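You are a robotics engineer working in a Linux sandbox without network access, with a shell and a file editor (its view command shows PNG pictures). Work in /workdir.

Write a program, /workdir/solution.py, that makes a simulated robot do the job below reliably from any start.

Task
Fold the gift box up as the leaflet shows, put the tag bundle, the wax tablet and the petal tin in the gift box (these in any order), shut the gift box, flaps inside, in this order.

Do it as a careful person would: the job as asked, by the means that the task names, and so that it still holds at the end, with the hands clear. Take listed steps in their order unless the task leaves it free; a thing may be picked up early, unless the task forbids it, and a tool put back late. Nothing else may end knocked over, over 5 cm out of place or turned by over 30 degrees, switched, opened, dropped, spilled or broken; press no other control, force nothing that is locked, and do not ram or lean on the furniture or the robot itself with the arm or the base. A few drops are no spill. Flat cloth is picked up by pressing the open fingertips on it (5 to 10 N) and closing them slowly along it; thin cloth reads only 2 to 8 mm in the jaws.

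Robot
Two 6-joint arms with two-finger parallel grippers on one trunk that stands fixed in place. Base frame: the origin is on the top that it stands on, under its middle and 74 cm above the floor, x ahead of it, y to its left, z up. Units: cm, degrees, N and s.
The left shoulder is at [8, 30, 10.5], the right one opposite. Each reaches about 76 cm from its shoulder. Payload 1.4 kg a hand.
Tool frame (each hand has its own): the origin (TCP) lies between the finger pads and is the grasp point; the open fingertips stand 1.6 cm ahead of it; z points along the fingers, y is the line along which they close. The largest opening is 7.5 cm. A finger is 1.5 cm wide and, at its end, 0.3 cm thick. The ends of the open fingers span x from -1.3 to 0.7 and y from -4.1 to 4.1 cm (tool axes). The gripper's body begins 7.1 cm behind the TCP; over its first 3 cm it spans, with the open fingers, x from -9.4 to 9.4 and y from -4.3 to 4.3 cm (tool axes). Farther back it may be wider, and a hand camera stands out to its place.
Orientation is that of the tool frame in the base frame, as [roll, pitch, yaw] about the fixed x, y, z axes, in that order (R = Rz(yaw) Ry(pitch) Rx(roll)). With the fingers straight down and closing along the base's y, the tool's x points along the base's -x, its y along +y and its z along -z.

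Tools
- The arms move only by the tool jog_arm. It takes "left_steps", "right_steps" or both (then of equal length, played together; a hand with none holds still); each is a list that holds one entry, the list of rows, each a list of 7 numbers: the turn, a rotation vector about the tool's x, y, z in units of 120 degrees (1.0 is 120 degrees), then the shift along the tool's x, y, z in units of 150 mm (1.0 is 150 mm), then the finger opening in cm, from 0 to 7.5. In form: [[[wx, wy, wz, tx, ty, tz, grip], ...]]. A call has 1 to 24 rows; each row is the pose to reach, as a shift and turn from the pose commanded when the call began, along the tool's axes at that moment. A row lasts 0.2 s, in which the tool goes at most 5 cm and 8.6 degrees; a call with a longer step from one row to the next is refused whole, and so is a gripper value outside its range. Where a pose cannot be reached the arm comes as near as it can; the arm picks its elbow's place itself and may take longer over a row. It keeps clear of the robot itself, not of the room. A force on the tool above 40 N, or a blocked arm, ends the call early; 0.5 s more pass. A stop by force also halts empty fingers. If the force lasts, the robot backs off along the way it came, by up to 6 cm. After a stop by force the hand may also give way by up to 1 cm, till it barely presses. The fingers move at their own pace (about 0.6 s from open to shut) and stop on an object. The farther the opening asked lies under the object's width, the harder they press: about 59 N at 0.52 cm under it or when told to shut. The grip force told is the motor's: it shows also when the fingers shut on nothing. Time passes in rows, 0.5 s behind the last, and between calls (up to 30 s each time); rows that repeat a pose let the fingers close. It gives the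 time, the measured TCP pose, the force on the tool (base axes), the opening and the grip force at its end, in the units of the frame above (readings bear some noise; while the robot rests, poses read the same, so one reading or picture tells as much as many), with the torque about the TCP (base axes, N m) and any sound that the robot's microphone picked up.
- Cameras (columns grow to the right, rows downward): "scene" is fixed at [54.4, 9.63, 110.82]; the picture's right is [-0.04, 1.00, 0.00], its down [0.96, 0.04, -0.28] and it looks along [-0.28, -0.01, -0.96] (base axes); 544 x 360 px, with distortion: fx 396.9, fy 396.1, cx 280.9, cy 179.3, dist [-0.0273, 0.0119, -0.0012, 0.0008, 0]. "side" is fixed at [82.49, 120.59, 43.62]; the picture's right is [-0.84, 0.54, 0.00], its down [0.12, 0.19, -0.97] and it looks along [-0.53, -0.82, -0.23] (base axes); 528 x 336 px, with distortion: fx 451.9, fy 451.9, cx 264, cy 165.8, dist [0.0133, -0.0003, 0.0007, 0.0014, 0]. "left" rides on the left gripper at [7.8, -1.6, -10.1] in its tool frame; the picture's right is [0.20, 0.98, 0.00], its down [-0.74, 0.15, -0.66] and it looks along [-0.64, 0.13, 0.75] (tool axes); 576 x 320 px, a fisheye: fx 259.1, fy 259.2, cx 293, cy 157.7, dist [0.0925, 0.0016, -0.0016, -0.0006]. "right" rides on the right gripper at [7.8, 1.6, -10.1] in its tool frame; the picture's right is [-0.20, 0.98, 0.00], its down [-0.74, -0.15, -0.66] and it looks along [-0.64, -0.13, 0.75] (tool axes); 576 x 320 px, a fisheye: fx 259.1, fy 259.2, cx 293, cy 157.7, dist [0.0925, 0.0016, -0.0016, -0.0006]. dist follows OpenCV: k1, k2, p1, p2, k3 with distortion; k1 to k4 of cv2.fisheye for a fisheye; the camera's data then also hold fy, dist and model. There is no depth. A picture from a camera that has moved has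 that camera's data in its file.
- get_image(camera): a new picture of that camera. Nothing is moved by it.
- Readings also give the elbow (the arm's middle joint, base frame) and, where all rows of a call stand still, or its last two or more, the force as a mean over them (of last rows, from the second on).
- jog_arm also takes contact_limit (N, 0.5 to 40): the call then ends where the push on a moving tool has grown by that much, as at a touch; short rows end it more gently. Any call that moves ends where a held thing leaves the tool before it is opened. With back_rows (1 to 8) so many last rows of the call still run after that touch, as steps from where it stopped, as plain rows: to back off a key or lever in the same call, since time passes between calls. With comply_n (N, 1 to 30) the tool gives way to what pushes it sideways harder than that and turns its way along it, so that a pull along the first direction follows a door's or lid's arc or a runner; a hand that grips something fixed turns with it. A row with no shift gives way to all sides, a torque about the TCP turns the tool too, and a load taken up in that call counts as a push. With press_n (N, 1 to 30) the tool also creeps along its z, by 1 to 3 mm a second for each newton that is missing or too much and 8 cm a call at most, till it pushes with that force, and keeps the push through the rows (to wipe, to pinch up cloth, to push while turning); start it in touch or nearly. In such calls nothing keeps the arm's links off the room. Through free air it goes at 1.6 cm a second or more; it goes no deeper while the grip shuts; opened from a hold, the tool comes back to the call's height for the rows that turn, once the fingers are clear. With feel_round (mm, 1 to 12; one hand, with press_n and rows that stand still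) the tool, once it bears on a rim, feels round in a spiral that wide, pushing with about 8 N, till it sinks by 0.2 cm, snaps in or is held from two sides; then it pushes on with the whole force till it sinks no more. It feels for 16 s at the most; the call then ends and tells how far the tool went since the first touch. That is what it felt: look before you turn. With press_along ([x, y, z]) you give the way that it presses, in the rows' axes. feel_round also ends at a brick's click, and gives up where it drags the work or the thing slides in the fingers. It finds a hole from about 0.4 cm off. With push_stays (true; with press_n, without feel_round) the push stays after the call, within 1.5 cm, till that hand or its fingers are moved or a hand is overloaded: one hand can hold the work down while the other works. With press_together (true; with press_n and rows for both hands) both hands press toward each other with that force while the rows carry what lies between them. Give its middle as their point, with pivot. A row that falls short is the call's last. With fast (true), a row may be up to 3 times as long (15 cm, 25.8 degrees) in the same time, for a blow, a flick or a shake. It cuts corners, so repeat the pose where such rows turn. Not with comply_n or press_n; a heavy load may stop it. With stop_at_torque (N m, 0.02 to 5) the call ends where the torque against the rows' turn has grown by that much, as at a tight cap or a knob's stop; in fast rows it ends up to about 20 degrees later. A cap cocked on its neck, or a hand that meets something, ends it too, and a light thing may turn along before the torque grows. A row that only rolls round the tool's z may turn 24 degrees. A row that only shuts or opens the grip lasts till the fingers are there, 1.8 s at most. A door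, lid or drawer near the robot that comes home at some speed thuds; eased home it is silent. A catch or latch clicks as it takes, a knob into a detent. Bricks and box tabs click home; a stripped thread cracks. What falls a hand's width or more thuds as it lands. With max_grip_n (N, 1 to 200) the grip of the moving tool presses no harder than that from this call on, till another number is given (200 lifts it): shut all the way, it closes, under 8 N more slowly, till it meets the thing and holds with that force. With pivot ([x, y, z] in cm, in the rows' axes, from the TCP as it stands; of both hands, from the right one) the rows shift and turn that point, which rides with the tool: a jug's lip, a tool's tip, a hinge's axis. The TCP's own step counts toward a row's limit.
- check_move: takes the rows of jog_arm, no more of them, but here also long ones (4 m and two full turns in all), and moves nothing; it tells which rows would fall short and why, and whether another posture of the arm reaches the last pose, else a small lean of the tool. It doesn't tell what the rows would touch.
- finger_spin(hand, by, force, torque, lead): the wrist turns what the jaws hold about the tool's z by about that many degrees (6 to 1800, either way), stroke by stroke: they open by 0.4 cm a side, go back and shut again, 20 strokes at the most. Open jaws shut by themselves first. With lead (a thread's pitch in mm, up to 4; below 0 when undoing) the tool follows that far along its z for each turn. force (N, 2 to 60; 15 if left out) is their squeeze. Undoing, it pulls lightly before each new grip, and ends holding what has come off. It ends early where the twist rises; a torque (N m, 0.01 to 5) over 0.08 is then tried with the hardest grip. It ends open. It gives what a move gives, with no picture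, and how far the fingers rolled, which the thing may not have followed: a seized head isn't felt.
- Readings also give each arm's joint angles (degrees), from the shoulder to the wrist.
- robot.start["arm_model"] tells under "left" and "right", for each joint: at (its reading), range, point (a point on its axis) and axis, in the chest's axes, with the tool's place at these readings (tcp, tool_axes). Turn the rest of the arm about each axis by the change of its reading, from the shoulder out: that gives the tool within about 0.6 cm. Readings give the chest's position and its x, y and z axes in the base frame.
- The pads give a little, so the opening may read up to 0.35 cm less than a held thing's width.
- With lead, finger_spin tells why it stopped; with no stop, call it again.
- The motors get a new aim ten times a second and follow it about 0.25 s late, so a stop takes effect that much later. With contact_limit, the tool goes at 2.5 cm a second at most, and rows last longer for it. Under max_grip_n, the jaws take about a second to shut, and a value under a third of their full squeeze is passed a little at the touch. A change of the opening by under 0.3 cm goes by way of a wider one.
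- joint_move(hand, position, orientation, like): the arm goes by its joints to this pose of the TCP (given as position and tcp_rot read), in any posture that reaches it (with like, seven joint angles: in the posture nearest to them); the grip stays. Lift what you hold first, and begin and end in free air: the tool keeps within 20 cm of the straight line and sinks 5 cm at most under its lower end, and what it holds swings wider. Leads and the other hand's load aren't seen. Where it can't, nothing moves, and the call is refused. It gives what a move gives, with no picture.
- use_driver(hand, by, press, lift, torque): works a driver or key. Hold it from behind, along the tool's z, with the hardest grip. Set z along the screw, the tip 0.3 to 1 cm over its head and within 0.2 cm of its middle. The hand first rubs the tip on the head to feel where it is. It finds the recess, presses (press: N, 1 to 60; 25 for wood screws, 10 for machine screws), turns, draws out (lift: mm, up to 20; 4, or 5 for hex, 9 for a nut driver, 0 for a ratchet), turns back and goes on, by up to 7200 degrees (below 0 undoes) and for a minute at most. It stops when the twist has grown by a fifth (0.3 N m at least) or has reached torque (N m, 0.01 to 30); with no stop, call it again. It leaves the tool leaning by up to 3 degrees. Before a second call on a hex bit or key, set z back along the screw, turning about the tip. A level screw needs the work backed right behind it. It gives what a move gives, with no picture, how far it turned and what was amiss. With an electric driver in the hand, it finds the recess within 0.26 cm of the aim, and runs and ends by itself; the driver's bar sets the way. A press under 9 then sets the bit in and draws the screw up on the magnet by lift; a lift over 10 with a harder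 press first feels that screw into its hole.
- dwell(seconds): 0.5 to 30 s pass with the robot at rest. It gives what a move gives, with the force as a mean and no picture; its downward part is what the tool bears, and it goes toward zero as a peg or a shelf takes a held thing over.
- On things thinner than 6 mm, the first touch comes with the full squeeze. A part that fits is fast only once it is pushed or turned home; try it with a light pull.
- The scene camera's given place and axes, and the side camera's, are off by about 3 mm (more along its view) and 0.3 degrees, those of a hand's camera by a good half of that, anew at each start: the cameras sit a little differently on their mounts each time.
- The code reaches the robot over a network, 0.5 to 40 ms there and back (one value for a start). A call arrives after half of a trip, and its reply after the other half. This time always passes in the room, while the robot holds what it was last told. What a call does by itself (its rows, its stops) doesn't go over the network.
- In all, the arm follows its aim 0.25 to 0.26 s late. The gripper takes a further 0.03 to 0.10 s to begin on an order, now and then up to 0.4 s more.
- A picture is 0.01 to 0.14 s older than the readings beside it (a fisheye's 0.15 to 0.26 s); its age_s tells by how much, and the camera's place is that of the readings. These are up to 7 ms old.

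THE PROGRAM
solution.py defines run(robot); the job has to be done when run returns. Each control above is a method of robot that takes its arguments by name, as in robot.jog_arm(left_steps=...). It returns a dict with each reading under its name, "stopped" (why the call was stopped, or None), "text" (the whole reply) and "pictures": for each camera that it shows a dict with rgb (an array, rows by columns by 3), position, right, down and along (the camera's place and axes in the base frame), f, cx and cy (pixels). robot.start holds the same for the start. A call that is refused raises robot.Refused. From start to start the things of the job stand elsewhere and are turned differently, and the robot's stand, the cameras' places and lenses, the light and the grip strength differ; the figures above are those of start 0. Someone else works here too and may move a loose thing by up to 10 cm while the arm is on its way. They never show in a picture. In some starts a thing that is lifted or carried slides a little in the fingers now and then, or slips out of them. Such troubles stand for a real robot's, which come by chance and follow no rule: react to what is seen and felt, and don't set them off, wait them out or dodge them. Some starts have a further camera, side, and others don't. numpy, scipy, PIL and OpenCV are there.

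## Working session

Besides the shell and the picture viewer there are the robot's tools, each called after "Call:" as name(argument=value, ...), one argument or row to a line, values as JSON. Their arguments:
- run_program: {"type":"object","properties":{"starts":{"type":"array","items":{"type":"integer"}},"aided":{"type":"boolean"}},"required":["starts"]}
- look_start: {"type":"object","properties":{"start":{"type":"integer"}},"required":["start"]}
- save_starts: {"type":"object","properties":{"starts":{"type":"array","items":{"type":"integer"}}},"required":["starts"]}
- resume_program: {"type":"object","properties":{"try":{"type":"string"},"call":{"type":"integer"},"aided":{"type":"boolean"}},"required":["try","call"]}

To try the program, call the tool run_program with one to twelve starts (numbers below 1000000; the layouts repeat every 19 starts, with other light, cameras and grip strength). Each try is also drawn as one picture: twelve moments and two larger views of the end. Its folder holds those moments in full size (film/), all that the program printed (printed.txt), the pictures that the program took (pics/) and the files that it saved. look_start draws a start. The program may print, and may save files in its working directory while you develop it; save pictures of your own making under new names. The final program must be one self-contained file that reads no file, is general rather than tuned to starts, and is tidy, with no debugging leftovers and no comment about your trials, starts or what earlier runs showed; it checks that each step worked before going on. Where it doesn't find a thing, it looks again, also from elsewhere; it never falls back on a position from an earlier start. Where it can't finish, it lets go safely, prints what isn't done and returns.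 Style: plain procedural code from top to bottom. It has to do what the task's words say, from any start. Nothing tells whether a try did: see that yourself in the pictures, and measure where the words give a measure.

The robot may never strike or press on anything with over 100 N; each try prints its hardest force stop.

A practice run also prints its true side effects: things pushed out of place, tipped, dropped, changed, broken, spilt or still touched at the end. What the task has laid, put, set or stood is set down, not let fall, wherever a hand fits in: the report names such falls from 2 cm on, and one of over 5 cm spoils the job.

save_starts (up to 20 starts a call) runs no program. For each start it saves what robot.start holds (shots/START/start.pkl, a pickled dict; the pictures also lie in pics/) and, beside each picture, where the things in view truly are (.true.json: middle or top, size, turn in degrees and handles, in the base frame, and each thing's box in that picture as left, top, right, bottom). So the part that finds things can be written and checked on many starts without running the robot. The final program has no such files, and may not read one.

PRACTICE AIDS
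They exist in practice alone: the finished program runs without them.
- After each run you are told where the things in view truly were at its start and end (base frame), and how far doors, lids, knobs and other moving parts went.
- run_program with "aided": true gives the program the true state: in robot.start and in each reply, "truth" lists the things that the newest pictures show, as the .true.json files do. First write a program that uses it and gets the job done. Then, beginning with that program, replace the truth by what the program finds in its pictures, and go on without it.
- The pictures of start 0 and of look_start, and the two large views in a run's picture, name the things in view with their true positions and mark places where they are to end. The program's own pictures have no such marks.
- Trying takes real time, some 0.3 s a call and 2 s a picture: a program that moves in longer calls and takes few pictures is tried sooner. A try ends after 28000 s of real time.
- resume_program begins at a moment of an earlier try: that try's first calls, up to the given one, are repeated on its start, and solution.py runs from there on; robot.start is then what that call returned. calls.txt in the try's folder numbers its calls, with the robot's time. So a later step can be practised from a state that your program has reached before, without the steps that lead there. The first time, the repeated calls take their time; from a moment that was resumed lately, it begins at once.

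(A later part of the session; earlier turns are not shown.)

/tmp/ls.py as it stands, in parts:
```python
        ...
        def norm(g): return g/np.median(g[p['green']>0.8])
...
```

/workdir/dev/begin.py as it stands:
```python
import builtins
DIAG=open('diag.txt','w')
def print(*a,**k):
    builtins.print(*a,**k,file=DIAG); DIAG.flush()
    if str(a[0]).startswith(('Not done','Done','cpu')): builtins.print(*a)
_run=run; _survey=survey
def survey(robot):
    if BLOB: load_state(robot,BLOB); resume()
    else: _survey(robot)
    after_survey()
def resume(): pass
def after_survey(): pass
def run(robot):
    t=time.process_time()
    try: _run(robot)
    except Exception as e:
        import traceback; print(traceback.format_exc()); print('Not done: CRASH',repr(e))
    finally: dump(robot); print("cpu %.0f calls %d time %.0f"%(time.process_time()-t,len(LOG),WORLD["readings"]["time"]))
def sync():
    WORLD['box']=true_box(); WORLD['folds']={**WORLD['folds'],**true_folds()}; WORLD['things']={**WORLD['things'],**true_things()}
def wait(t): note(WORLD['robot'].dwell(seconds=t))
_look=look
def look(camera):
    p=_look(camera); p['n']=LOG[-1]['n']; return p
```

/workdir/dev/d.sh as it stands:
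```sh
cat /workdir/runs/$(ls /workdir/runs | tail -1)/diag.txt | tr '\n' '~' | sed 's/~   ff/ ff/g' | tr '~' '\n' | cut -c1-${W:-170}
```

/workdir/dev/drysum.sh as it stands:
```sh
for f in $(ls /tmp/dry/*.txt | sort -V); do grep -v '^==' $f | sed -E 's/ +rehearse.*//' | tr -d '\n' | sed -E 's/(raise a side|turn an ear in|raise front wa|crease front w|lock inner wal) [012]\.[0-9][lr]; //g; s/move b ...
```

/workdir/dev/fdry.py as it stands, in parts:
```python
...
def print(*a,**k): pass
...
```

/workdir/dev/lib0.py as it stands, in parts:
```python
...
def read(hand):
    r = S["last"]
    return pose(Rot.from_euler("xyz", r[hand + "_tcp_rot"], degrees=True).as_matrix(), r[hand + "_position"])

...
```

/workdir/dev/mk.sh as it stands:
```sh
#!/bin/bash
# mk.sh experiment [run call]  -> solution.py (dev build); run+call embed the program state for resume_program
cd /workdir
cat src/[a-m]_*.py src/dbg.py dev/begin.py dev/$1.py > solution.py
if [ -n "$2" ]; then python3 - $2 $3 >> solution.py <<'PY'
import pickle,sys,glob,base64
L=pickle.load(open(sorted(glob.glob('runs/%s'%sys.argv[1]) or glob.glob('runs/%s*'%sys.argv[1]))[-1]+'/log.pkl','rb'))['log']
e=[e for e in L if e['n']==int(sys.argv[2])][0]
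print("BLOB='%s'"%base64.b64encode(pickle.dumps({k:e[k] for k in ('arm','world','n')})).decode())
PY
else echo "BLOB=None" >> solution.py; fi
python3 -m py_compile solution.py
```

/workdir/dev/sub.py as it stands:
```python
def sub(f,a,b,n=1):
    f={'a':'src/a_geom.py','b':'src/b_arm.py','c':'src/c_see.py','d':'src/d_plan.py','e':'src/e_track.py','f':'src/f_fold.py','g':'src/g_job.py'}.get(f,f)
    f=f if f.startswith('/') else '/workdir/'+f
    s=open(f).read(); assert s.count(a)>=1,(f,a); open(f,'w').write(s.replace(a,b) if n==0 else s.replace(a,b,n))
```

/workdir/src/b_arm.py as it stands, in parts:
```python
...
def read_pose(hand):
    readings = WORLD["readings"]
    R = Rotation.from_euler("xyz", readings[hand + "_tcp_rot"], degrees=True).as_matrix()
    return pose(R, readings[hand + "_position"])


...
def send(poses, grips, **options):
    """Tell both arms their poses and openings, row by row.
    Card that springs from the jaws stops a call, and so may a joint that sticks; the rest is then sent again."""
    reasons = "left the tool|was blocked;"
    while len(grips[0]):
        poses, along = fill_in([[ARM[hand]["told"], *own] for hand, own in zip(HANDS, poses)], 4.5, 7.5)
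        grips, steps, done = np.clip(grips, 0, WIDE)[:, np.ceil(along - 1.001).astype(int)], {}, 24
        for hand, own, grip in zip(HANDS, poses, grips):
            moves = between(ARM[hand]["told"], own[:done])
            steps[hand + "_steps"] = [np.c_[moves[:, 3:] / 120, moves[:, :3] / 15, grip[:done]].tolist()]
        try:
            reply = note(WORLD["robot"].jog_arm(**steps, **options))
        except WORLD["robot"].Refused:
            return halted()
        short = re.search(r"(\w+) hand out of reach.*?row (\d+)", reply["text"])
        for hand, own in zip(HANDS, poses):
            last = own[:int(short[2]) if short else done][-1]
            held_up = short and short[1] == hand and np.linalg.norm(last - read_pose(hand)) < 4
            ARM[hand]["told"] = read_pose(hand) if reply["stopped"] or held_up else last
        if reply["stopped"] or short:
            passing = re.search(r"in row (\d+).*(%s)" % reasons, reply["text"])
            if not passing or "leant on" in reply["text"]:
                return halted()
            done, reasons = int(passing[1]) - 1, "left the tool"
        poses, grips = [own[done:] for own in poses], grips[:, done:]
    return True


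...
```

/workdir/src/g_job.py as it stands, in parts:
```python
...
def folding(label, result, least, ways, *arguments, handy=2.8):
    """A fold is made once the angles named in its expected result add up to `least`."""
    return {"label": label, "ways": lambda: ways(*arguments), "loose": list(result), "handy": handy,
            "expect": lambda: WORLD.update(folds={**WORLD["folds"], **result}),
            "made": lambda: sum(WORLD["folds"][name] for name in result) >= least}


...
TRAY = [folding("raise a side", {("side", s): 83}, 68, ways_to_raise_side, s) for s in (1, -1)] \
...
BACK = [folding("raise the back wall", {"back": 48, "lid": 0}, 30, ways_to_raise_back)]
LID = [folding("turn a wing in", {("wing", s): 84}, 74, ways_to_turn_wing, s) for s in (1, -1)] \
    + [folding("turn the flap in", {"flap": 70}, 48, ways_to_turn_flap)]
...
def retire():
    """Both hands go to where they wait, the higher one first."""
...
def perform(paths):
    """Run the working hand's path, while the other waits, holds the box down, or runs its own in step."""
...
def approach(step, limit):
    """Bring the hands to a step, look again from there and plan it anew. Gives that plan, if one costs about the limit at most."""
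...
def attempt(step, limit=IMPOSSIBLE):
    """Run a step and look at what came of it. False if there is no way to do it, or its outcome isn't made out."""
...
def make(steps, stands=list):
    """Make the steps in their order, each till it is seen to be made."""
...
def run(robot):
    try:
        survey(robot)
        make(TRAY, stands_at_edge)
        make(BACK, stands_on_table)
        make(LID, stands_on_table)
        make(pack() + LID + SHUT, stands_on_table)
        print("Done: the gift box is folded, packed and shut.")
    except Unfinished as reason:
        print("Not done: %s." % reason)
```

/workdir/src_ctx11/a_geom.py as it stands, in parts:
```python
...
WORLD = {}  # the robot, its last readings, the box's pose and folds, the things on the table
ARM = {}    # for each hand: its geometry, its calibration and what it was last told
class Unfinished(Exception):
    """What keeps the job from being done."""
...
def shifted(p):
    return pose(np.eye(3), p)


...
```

```bash
cd /workdir; export OMP_NUM_THREADS=1 OPENBLAS_NUM_THREADS=1; python3 - <<'E'
exec(open('/workdir/dev/sub.py').read())
sub('g','''LID = [folding(''','''TABS = dict(TRAY[-1], label="press the tabs home", ways=ways_to_press_home, loose=["front", "top", "inner"])
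LID = [folding(''')
sub('g','''        make(LID, stands_on_table)
''','''        attempt(TABS)
        make(TRAY[-1:] + LID, stands_on_table)
''')
E
cat > dev/x53.py <<'E'
def after_survey():
    attempt(TABS)
    for dx in (0.5,-0.5,0.8,-0.8):
        p=approach(TABS,9); h=next(iter(p)); print('DX',dx)
        p[h]=[dict(s,pose=shifted(WORLD['box'][:3,0]*dx)@s['pose']) for s in p[h]]
        perform(p); retire()
    raise Unfinished('test')
E
dev/mk.sh x53 059_start53 321;  sh dev/drysum.sh | grep -E "RESULT (15|17|18)|inf; *$"; sed -n 318,323p runs/059_start53/calls.txt
```

```text
raise a side inf;mv 0.6l; turn an ear in 14.1l;move wax 2.8l; mv 1.9l; B 1.9l; W inf;move tag 1.6r; mv 0.7r; W 2.2l; W 1.7l; F 3.5l;mv 0.5r; F 2.2l; put wax inf;mv 0.5r; put wax 1.4l; put tag 1.2r; put petal 1.3l; shut lid 1.8l;mv 0.5r; shut lid 0.7l; DONE RESULT 15 313s 344
raise a side inf;move petal1.0l; mv 1.5l; B 1.7l; W inf; 
raise a side inf; 
318 937.2 s get_image
319 941.5 s jog_arm
320 941.5 s get_image
321 975.7 s jog_arm
322 975.7 s get_image
323 975.7 s get_image
```

Call:
resume_program(
  try="059_start53",
  call=321,
  aided=true,
)

```text
start 53: the program ran to its end; ended at 1211 s after 108 calls; force stops 0; side effects: none; picture: runs/061_start53/film.png
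truly, at the start (base frame, cm): gift box middle [21.9, 13.4, 0.2], turned 89.0 degrees; tag bundle middle [21.4, -16.5, 0.8], turned 172.0 degrees; gift box inside top [21.7, 13.4, 0.3], turned 89.0 degrees; wax tablet middle [12.3, -13.4, 0.8], turned 111.0 degrees; petal tin middle [10.9, 45.0, 0.9], turned -37.0 degrees; gift box right front ear middle [30.8, 24.5, 0.2], turned to -0.0 degrees (shut 90.0, open 0.0); gift box inner wall middle [35.2, 13.1, 0.2], turned to -0.0 degrees (shut 90.0, open 0.0); gift box wall top middle [32.8, 13.1, 0.2], turned to -0.0 degrees (shut 90.0, open 0.0); gift box right side middle [22.1, 24.7, 0.2], turned to 0.0 degrees (shut 90.0, open 0.0); gift box front wall middle [30.3, 13.2, 0.2], turned to -0.0 degrees (shut 90.0, open 0.0); gift box right back ear middle [13.8, 24.9, 0.2], turned to 0.0 degrees (shut 90.0, open 0.0); gift box left front ear middle [30.2, 1.9, 0.2], turned to -0.0 degrees (shut 90.0, open 0.0); gift box back wall middle [13.4, 13.6, 0.2], turned to -0.0 degrees (shut 90.0, open 0.0); gift box left side middle [21.6, 2.1, 0.2], turned to 0.0 degrees (shut 90.0, open 0.0); gift box right lid wing middle [5.5, 24.0, 0.2], turned to 0.0 degrees (shut 90.0, open 0.0); gift box lid middle [5.5, 13.8, 0.2], turned to -0.0 degrees (shut 90.0, open 0.0)
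truly, at the end (base frame, cm): gift box middle [30.6, 3.6, 0.2], turned 89.0 degrees; tag bundle middle [21.4, -16.5, 0.8], turned 172.0 degrees; gift box inside top [30.4, 3.6, 0.3], turned 89.0 degrees; wax tablet middle [12.3, -13.4, 0.8], turned 111.0 degrees; petal tin middle [10.9, 45.0, 0.9], turned -37.0 degrees; gift box right side middle [30.7, 12.9, 2.3], turned to 86.1 degrees (shut 90.0, open 0.0); gift box right front ear middle [36.9, 10.2, 2.5], turned to 84.3 degrees (shut 90.0, open 0.0); gift box inner wall middle [37.3, 3.6, 4.8], turned to 64.7 degrees (shut 90.0, open 0.0); gift box right back ear middle [24.5, 10.6, 2.5], turned to 83.0 degrees (shut 90.0, open 0.0); gift box wall top middle [39.4, 3.5, 3.9], turned to 48.0 degrees (shut 90.0, open 0.0); gift box left side middle [30.5, -5.7, 2.3], turned to 83.9 degrees (shut 90.0, open 0.0); gift box front wall middle [38.2, 3.6, 1.9], turned to 52.8 degrees (shut 90.0, open 0.0); gift box left front ear middle [36.7, -3.1, 2.6], turned to 83.5 degrees (shut 90.0, open 0.0); gift box right lid wing middle [15.9, 14.1, 5.9], turned to 0.4 degrees (shut 90.0, open 0.0); gift box left back ear middle [24.3, -3.3, 2.5], turned to 83.6 degrees (shut 90.0, open 0.0); gift box back wall middle [22.5, 3.7, 1.4], turned to 33.8 degrees (shut 90.0, open 0.0)
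truly, parts that move: gift box right front ear turns from 90 (shut) to 0 (open) degrees: -0 at the start, -0 to 89.6 on the way, 84.3 at the end; gift box inner wall turns from 90 (shut) to 0 (open) degrees: -0 at the start, -0 to 108.3 on the way, 64.7 at the end; gift box wall top turns from 90 (shut) to 0 (open) degrees: -0 at the start, -0 to 81.1 on the way, 48 at the end; gift box right side turns from 90 (shut) to 0 (open) degrees: 0 at the start, 0 to 90.2 on the way, 86.1 at the end; gift box front wall turns from 90 (shut) to 0 (open) degrees: -0 at the start, -0 to 90.6 on the way, 52.8 at the end; gift box right back ear turns from 90 (shut) to 0 (open) degrees: 0 at the start, 0 to 88.1 on the way, 83 at the end; gift box left front ear turns from 90 (shut) to 0 (open) degrees: -0 at the start, -0 to 89.6 on the way, 83.5 at the end; gift box back wall turns from 90 (shut) to 0 (open) degrees: -0 at the start, -0 to 73.5 on the way, 33.8 at the end
Not done: test.
cpu 47 calls 108 time 1211
```

```bash
cd /workdir; sh dev/d.sh | grep -v " see " | cut -c1-150; sh dev/drysum.sh | grep -E "RESULT (17|18)|inf; *$"
```

```text
PLAN press the tabs home 1.07 | l az-90 dip75 cam90 | r az16 dip62 cam-83 | gap 3.1
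   [322] right hand short: row 4 (row 4: the arm would meet the robot's body; short by 0.4 cm and 1.0 degrees)
   [323] right hand short: row 1 (row 1: the arm would meet the robot's body; short by 1.9 cm and 7.0 degrees)
   reach right 4.4
   [325] right hand short: row 1 (row 1: the arm would meet the robot's body; short by 1.9 cm and 7.0 degrees)
   [326] right hand short: row 1 (row 1: the arm would meet the robot's body; short by 1.9 cm and 7.0 degrees)
   reach right 4.4
   [328] right hand short: row 1 (row 1: the arm would meet the robot's body; short by 1.9 cm and 7.0 degrees)
   [329] right hand short: row 1 (row 1: the arm would meet the robot's body; short by 1.9 cm and 8.0 degrees)
PLAN press the tabs home 1.28 | l az-90 dip60 cam90 | r az56 dip62 cam-76 fingers 1.4 | gap 3.4
   reach right 4.4
   [334] right hand short: row 1 (row 1: the arm would meet the robot's body; short by 1.9 cm and 7.0 degrees)
   [335] right hand short: row 1 (row 1: the arm would meet the robot's body; short by 1.5 cm and 6.0 degrees)
   reach right 4.5
   [337] right hand short: row 1 (row 1: the arm would meet the robot's body; short by 1.8 cm and 7.0 degrees)
   [338] right hand short: row 1 (row 1: the arm would meet the robot's body; short by 1.6 cm and 6.0 degrees)
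   reach right 4.5
   [340] right hand short: row 1 (row 1: the arm would meet the robot's body; short by 1.3 cm and 5.0 degrees)
PLAN press the tabs home 1.65 | l az-90 dip75 cam90 | r az54 dip62 cam-45 | gap 2.7
   reach right 4.5
[354]   2: box(-0.1 0.2 -0.1) FE+=84 FE-=84 BE+=83 BE-=83 S+=86 S-=84 FW=53 WT=48 IW=65 BW=36 | l tip(6.1 0.2 5.6) d(0.1 0.4 -0.4) F(0 -1 2) w0.32
[355]   3: box(-0.1 0.2 -0.1) S-=86 WT=49 IW=69 | l tip(5.9 -0.0 4.8) d(-0.0 0.1 0.2) F(3 -1 7) w0.32
[356]   4: box(-0.1 0.2 -0.1) FE+=88 FE-=88 BE+=85 BE-=85 S+=90 S-=90 FW=55 WT=50 IW=74 BW=34 | l tip(5.9 0.2 4.3) d(-0.1 0.3 -0.2) F(-0 -1 16) w0.32
[357]   5: box(-0.1 0.2 -0.1) | l tip(5.9 0.1 4.5) d(-0.1 0.3 -0.1) F(-3 3 -0) w0.32
[358]   6: box(-0.1 0.2 0.1) FE+=84 FE-=84 BE+=83 BE-=84 S+=86 S-=84 FW=53 WT=48 IW=65 | l tip(6.1 -0.3 8.4) d(0.1 -0.1 -0.6) F(0 1 -2) w0.32
[365] after press the tabs home: FE+=84 FE-=84 BE+=83 BE-=84 S+=86 S-=84 FW=53 WT=48 IW=65
PLAN press the tabs home 1.87 | l az-90 dip60 cam90 | r az57 dip62 cam-42 | gap 2.4
DX 0.5
[373]   2: box(-0.2 0.2 -0.2) | l tip(6.8 0.4 5.8) d(0.2 0.6 -0.2) F(0 -1 4) w0.32
[374]   3: box(-0.2 0.2 -0.2) WT=49 IW=66 | l tip(6.7 0.1 5.1) d(0.1 0.3 0.5) F(1 2 7) w0.32
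[375]   4: box(-0.1 0.2 -0.2) tilt3 S-=86 IW=68 | l tip(6.9 0.2 4.6) d(0.3 0.4 0.1) F(1 1 16) w0.31
[376]   5: box(-0.1 0.2 -0.2) | l tip(6.7 0.1 5.0) d(0.1 0.3 0.4) F(-6 4 1) w0.32
[377]   6: box(-0.1 0.2 -0.2) S-=84 WT=48 IW=65 | l tip(6.7 -0.2 8.5) d(0.1 -0.1 -0.5) F(-0 1 -3) w0.32
PLAN press the tabs home 1.84 | l az-90 dip60 cam90 | r az57 dip62 cam-42 | gap 2.4
DX -0.5
[389]   2: box(-0.2 0.3 0.1) IW=66 | l tip(5.4 0.1 5.5) d(-0.3 0.4 -0.5) F(1 1 4) w0.32
[390]   3: box(-0.2 0.3 -0.1) FE-=84 S-=86 FW=52 WT=49 IW=69 | l tip(5.6 0.2 5.2) d(-0.1 0.4 0.6) F(0 0 8) w0.37
[391]   4: box(-0.2 0.3 0.1) FE+=88 FE-=88 BE+=85 BE-=85 S+=90 S-=90 FW=54 IW=76 | l tip(5.2 0.1 4.6) d(-0.4 0.4 0.1) F(-1 2 17) w0.37
[392]   5: box(-0.2 0.3 0.1) | l tip(5.2 -0.0 4.8) d(-0.4 0.3 0.2) F(-4 4 5) w0.37
[393]   6: box(-0.1 0.3 0.1) FE+=84 FE-=84 BE+=83 BE-=84 S+=86 S-=84 FW=53 WT=48 IW=65 | l tip(5.7 -0.4 8.4) d(0.1 -0.1 -0.6) F(0 1 -3) w0.33
PLAN press the tabs home 1.83 | l az-90 dip60 cam90 | r az57 dip62 cam-42 | gap 2.4
DX 0.8
[405]   2: box(-0.2 0.3 0.3) | l tip(7.0 -0.0 5.6) d(0.1 0.3 -0.4) F(0 -0 3) w0.33
[406]   3: box(-0.2 0.3 0.1) FW=52 WT=49 IW=67 | l tip(7.0 -0.1 5.1) d(0.2 0.2 0.4) F(-0 -1 7) w0.33
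[407]   4: box(-0.2 0.3 0.1) S-=85 | l tip(6.9 -0.2 4.8) d(0.1 0.2 0.3) F(1 1 19) w0.33
[408]   5: box(-0.2 0.3 0.1) IW=68 | l tip(7.1 -0.1 5.0) d(0.2 0.2 0.4) F(-0 0 6) w0.34
[409]   6: box(-0.2 0.3 0.1) S-=84 WT=48 IW=65 | l tip(7.0 -0.2 8.5) d(0.1 0.0 -0.6) F(0 0 -4) w0.34
PLAN press the tabs home 1.82 | l az-90 dip60 cam90 | r az57 dip62 cam-42 | gap 2.4
DX -0.8
[421]   2: box(-0.3 0.3 0.3) FE-=85 S-=86 WT=50 IW=68 | l tip(5.1 -0.0 5.3) d(-0.3 0.3 -0.7) F(5 -0 6) w0.34
[422]   3: box(-0.3 0.3 0.3) FE+=86 FE-=86 S+=89 S-=89 FW=53 IW=72 | l tip(5.1 -0.1 4.9) d(-0.3 0.3 0.3) F(1 2 9) w0.33
[423]   4: box(-0.2 0.3 0.1) FE+=87 FE-=87 BE+=85 BE-=85 S+=90 S-=90 FW=54 WT=48 IW=75 | l tip(5.1 0.2 4.6) d(-0.2 0.5 0.1) F(0 -0 20) w0.32
[424]   5: box(-0.2 0.3 0.1) | l tip(4.9 -0.1 4.9) d(-0.4 0.2 0.3) F(-8 6 1) w0.32
[425]   6: box(-0.2 0.3 0.1) FE+=84 FE-=84 BE+=83 BE-=84 S+=86 S-=84 FW=53 IW=65 | l tip(5.4 -0.3 8.5) d(0.2 0.0 -0.5) F(-1 -0 -3) w0.33
Not done: test.
cpu 47 calls 108 time 1211
raise a side inf;move petal1.0l; mv 1.5l; B 1.7l; W inf;mv 0.5r; W 2.2l; W 2.0l; F inf;mv 0.4r; F 2.7l; put tag 1.2r; put wax 3.0r; put petal inf;mv 3.0r; put petal 0.9l; shut lid 0.7r; DONE RESULT 17 128s 319
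raise a side inf;move petal0.9l; mv 0.9l; B 1.8l; W inf;mv 0.5r; W 2.0l; W 1.7l; F inf;mv 0.4r; F 2.2l; put wax 1.3r; put tag 1.6r; put petal inf;mv 3.1r; put petal 0.9l; shut lid 1.1r; DONE RESULT 18 112s 318
```

```bash
cd /workdir; python3 - <<'E'
exec(open('/workdir/dev/sub.py').read())
sub('b','short[1] == hand and np.linalg.norm(last - read_pose(hand)) < 4','short[1] == hand and not ARM[hand]["push"].any()')
sub('dev/x53.py','    attempt(TABS)','    WORLD["folds"]={**WORLD["folds"],"back":36.}; attempt(TABS)')
E
dev/mk.sh x53 059_start53 320
```

```text
(no output)
```

Call:
resume_program(
  try="059_start53",
  call=320,
  aided=true,
)

```text
start 53: the program ran to its end; ended at 1135 s after 82 calls; force stops 0; side effects: none; picture: runs/062_start53/film.png
truly, at the start (base frame, cm): gift box middle [21.9, 13.4, 0.2], turned 89.0 degrees; tag bundle middle [21.4, -16.5, 0.8], turned 172.0 degrees; gift box inside top [21.7, 13.4, 0.3], turned 89.0 degrees; wax tablet middle [12.3, -13.4, 0.8], turned 111.0 degrees; petal tin middle [10.9, 45.0, 0.9], turned -37.0 degrees; gift box right front ear middle [30.8, 24.5, 0.2], turned to -0.0 degrees (shut 90.0, open 0.0); gift box inner wall middle [35.2, 13.1, 0.2], turned to -0.0 degrees (shut 90.0, open 0.0); gift box wall top middle [32.8, 13.1, 0.2], turned to -0.0 degrees (shut 90.0, open 0.0); gift box right side middle [22.1, 24.7, 0.2], turned to 0.0 degrees (shut 90.0, open 0.0); gift box front wall middle [30.3, 13.2, 0.2], turned to -0.0 degrees (shut 90.0, open 0.0); gift box right back ear middle [13.8, 24.9, 0.2], turned to 0.0 degrees (shut 90.0, open 0.0); gift box left front ear middle [30.2, 1.9, 0.2], turned to -0.0 degrees (shut 90.0, open 0.0); gift box back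 wall middle [13.4, 13.6, 0.2], turned to -0.0 degrees (shut 90.0, open 0.0); gift box left side middle [21.6, 2.1, 0.2], turned to 0.0 degrees (shut 90.0, open 0.0); gift box right lid wing middle [5.5, 24.0, 0.2], turned to 0.0 degrees (shut 90.0, open 0.0); gift box lid middle [5.5, 13.8, 0.2], turned to -0.0 degrees (shut 90.0, open 0.0)
truly, at the end (base frame, cm): gift box middle [30.6, 3.7, 0.2], turned 90.0 degrees; tag bundle middle [21.4, -16.5, 0.8], turned 172.0 degrees; gift box inside top [30.4, 3.7, 0.3], turned 90.0 degrees; wax tablet middle [12.3, -13.4, 0.8], turned 111.0 degrees; petal tin middle [10.9, 45.0, 0.9], turned -37.0 degrees; gift box right side middle [30.7, 13.0, 2.3], turned to 86.1 degrees (shut 90.0, open 0.0); gift box right front ear middle [36.8, 10.3, 2.5], turned to 84.3 degrees (shut 90.0, open 0.0); gift box inner wall middle [37.3, 3.7, 4.8], turned to 64.7 degrees (shut 90.0, open 0.0); gift box right back ear middle [24.4, 10.7, 2.5], turned to 83.0 degrees (shut 90.0, open 0.0); gift box wall top middle [39.4, 3.7, 3.9], turned to 47.7 degrees (shut 90.0, open 0.0); gift box left side middle [30.6, -5.6, 2.3], turned to 83.9 degrees (shut 90.0, open 0.0); gift box front wall middle [38.2, 3.7, 1.9], turned to 52.8 degrees (shut 90.0, open 0.0); gift box left front ear middle [36.8, -3.0, 2.6], turned to 83.6 degrees (shut 90.0, open 0.0); gift box right lid wing middle [15.8, 14.1, 5.9], turned to 0.4 degrees (shut 90.0, open 0.0); gift box left back ear middle [24.4, -3.2, 2.5], turned to 83.6 degrees (shut 90.0, open 0.0); gift box back wall middle [22.6, 3.8, 1.4], turned to 33.7 degrees (shut 90.0, open 0.0)
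truly, parts that move: gift box right front ear turns from 90 (shut) to 0 (open) degrees: -0 at the start, -0 to 89.6 on the way, 84.3 at the end; gift box inner wall turns from 90 (shut) to 0 (open) degrees: -0 at the start, -0 to 108.3 on the way, 64.7 at the end; gift box wall top turns from 90 (shut) to 0 (open) degrees: -0 at the start, -0 to 81.1 on the way, 47.7 at the end; gift box right side turns from 90 (shut) to 0 (open) degrees: 0 at the start, 0 to 90.3 on the way, 86.1 at the end; gift box front wall turns from 90 (shut) to 0 (open) degrees: -0 at the start, -0 to 90.6 on the way, 52.8 at the end; gift box right back ear turns from 90 (shut) to 0 (open) degrees: 0 at the start, 0 to 88.1 on the way, 83 at the end; gift box left front ear turns from 90 (shut) to 0 (open) degrees: -0 at the start, -0 to 89.6 on the way, 83.6 at the end; gift box back wall turns from 90 (shut) to 0 (open) degrees: -0 at the start, -0 to 73.5 on the way, 33.7 at the end
Not done: test.
cpu 31 calls 82 time 1136
```

```bash
cd /workdir; sh dev/d.sh | grep -vE " see |  [26]: " | cut -c1-150
```

```text
PLAN press the tabs home 1.06 | l az-90 dip75 cam90 | r az16 dip62 cam-83 | gap 3.1
   resync right [ 0.41  0.55  0.32 -1.71  0.78 -0.73]
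[329]   3: S-=86 WT=49 IW=69 | l tip(6.0 0.2 4.8) d(0.1 0.2 0.2) F(1 -1 6) w0.33
[330]   4: FE+=87 FE-=87 BE+=85 BE-=85 S+=90 S-=90 FW=55 WT=50 IW=73 | l tip(5.8 0.2 4.3) d(-0.1 0.3 -0.2) F(-1 -0 14) w0.33
[331]   5: | l tip(5.9 0.2 4.5) d(-0.1 0.2 -0.1) F(-5 3 -0) w0.33
[338] after press the tabs home: box(-0.1 0.1 0.2) FE+=84 FE-=84 BE+=83 BE-=84 S+=86 S-=84 FW=53 WT=48 IW=65
PLAN press the tabs home 1.36 | l az-90 dip60 cam90 | r az54 dip62 cam-45 | gap 2.6
DX 0.5
[347]   3: box(-0.1 0.2 -0.1) S-=86 WT=49 IW=68 | l tip(6.5 0.0 5.0) d(0.0 0.2 0.4) F(2 -1 8) w0.32
[348]   4: box(-0.0 0.2 -0.3) tilt3 FE+=87 FE-=87 BE+=85 BE-=85 S+=90 S-=90 WT=51 IW=73 BW=34 | l tip(6.6 0.1 4.2) d(0.2 0.3 -0.3) F(-1 -0 14) w0.34
[349]   5: box(-0.0 0.2 -0.1) | l tip(6.3 -0.2 4.8) d(-0.1 0.0 0.2) F(2 -0 0) w0.34
PLAN press the tabs home 1.38 | l az-90 dip60 cam90 | r az57 dip62 cam-42 | gap 2.4
DX -0.5
[363]   3: box(-0.2 0.3 0.2) FE+=87 FE-=87 S+=89 S-=89 FW=54 WT=50 IW=72 | l tip(5.4 -0.1 4.9) d(-0.1 0.1 0.3) F(2 0 8) w0.33
[364]   4: box(-0.1 0.3 -0.0) tilt3 FE+=88 FE-=88 BE+=85 BE-=85 S+=90 S-=90 IW=74 | l tip(5.6 0.1 4.3) d(0.1 0.4 -0.2) F(-0 0 15) w0.33
[365]   5: box(-0.1 0.3 -0.0) | l tip(5.3 -0.2 4.8) d(-0.2 0.1 0.2) F(-5 4 2) w0.33
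PLAN press the tabs home 1.33 | l az-90 dip60 cam90 | r az57 dip62 cam-42 | gap 2.4
DX 0.8
[379]   3: box(-0.2 0.3 0.0) FW=51 WT=49 IW=67 | l tip(7.0 0.0 5.0) d(0.2 0.3 0.4) F(-0 -0 6) w0.33
[380]   4: box(-0.1 0.2 -0.3) tilt6 S-=85 | l tip(7.3 0.1 4.3) d(0.5 0.3 -0.3) F(1 2 14) w0.32
[381]   5: box(-0.1 0.2 -0.3) tilt1 IW=68 | l tip(7.0 -0.1 5.0) d(0.1 0.1 0.4) F(-2 2 5) w0.35
PLAN press the tabs home 1.33 | l az-90 dip60 cam90 | r az57 dip62 cam-42 | gap 2.4
DX -0.8
[395]   3: box(-0.3 0.3 0.1) FE+=86 FE-=86 S+=89 S-=89 IW=72 | l tip(5.3 0.1 5.0) d(-0.1 0.4 0.3) F(3 -1 10) w0.36
[396]   4: box(-0.2 0.3 0.3) FE+=88 FE-=88 BE+=85 BE-=85 S+=90 S-=90 FW=53 WT=48 IW=76 | l tip(5.1 0.0 4.6) d(-0.3 0.4 0.1) F(-0 0 18) w0.36
[397]   5: box(-0.2 0.3 0.1) | l tip(5.1 0.0 4.8) d(-0.1 0.3 0.2) F(-4 3 6) w0.36
Not done: test.
cpu 31 calls 82 time 1136
```

```bash
cd /workdir; ls; ls runs | tail -8; wc src/*.py; cat dev/mk.sh; cat dev/x53.py
```

```text
__pycache__
dev
pics
runs
shots
solution.py
src
src_ctx10
src_ctx11
src_ctx6
src_ctx7
src_ctx8
src_ctx9
start0
v
059_start52
059_start53
059_start54
059_start55
059_start56
060_start53
061_start53
062_start53
    98    373   2636 src/a_geom.py
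   277   1650  13289 src/b_arm.py
   372   2753  20554 src/c_see.py
   264   1880  13488 src/d_plan.py
    91    517   6861 src/dbg.py
   180   1181   9113 src/e_track.py
   399   3667  25414 src/f_fold.py
   407   2631  20495 src/g_job.py
  2088  14652 111850 total
#!/bin/bash
# mk.sh experiment [run call]  -> solution.py (dev build); run+call embed the program state for resume_program
cd /workdir
cat src/[a-m]_*.py src/dbg.py dev/begin.py dev/$1.py > solution.py
if [ -n "$2" ]; then python3 - $2 $3 >> solution.py <<'PY'
import pickle,sys,glob,base64
L=pickle.load(open(sorted(glob.glob('runs/%s'%sys.argv[1]) or glob.glob('runs/%s*'%sys.argv[1]))[-1]+'/log.pkl','rb'))['log']
e=[e for e in L if e['n']==int(sys.argv[2])][0]
print("BLOB='%s'"%base64.b64encode(pickle.dumps({k:e[k] for k in ('arm','world','n')})).decode())
PY
else echo "BLOB=None" >> solution.py; fi
python3 -m py_compile solution.py
def after_survey():
    WORLD["folds"]={**WORLD["folds"],"back":36.}; attempt(TABS)
    for dx in (0.5,-0.5,0.8,-0.8):
        p=approach(TABS,9); h=next(iter(p)); print('DX',dx)
        p[h]=[dict(s,pose=shifted(WORLD['box'][:3,0]*dx)@s['pose']) for s in p[h]]
        perform(p); retire()
    raise Unfinished('test')
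```

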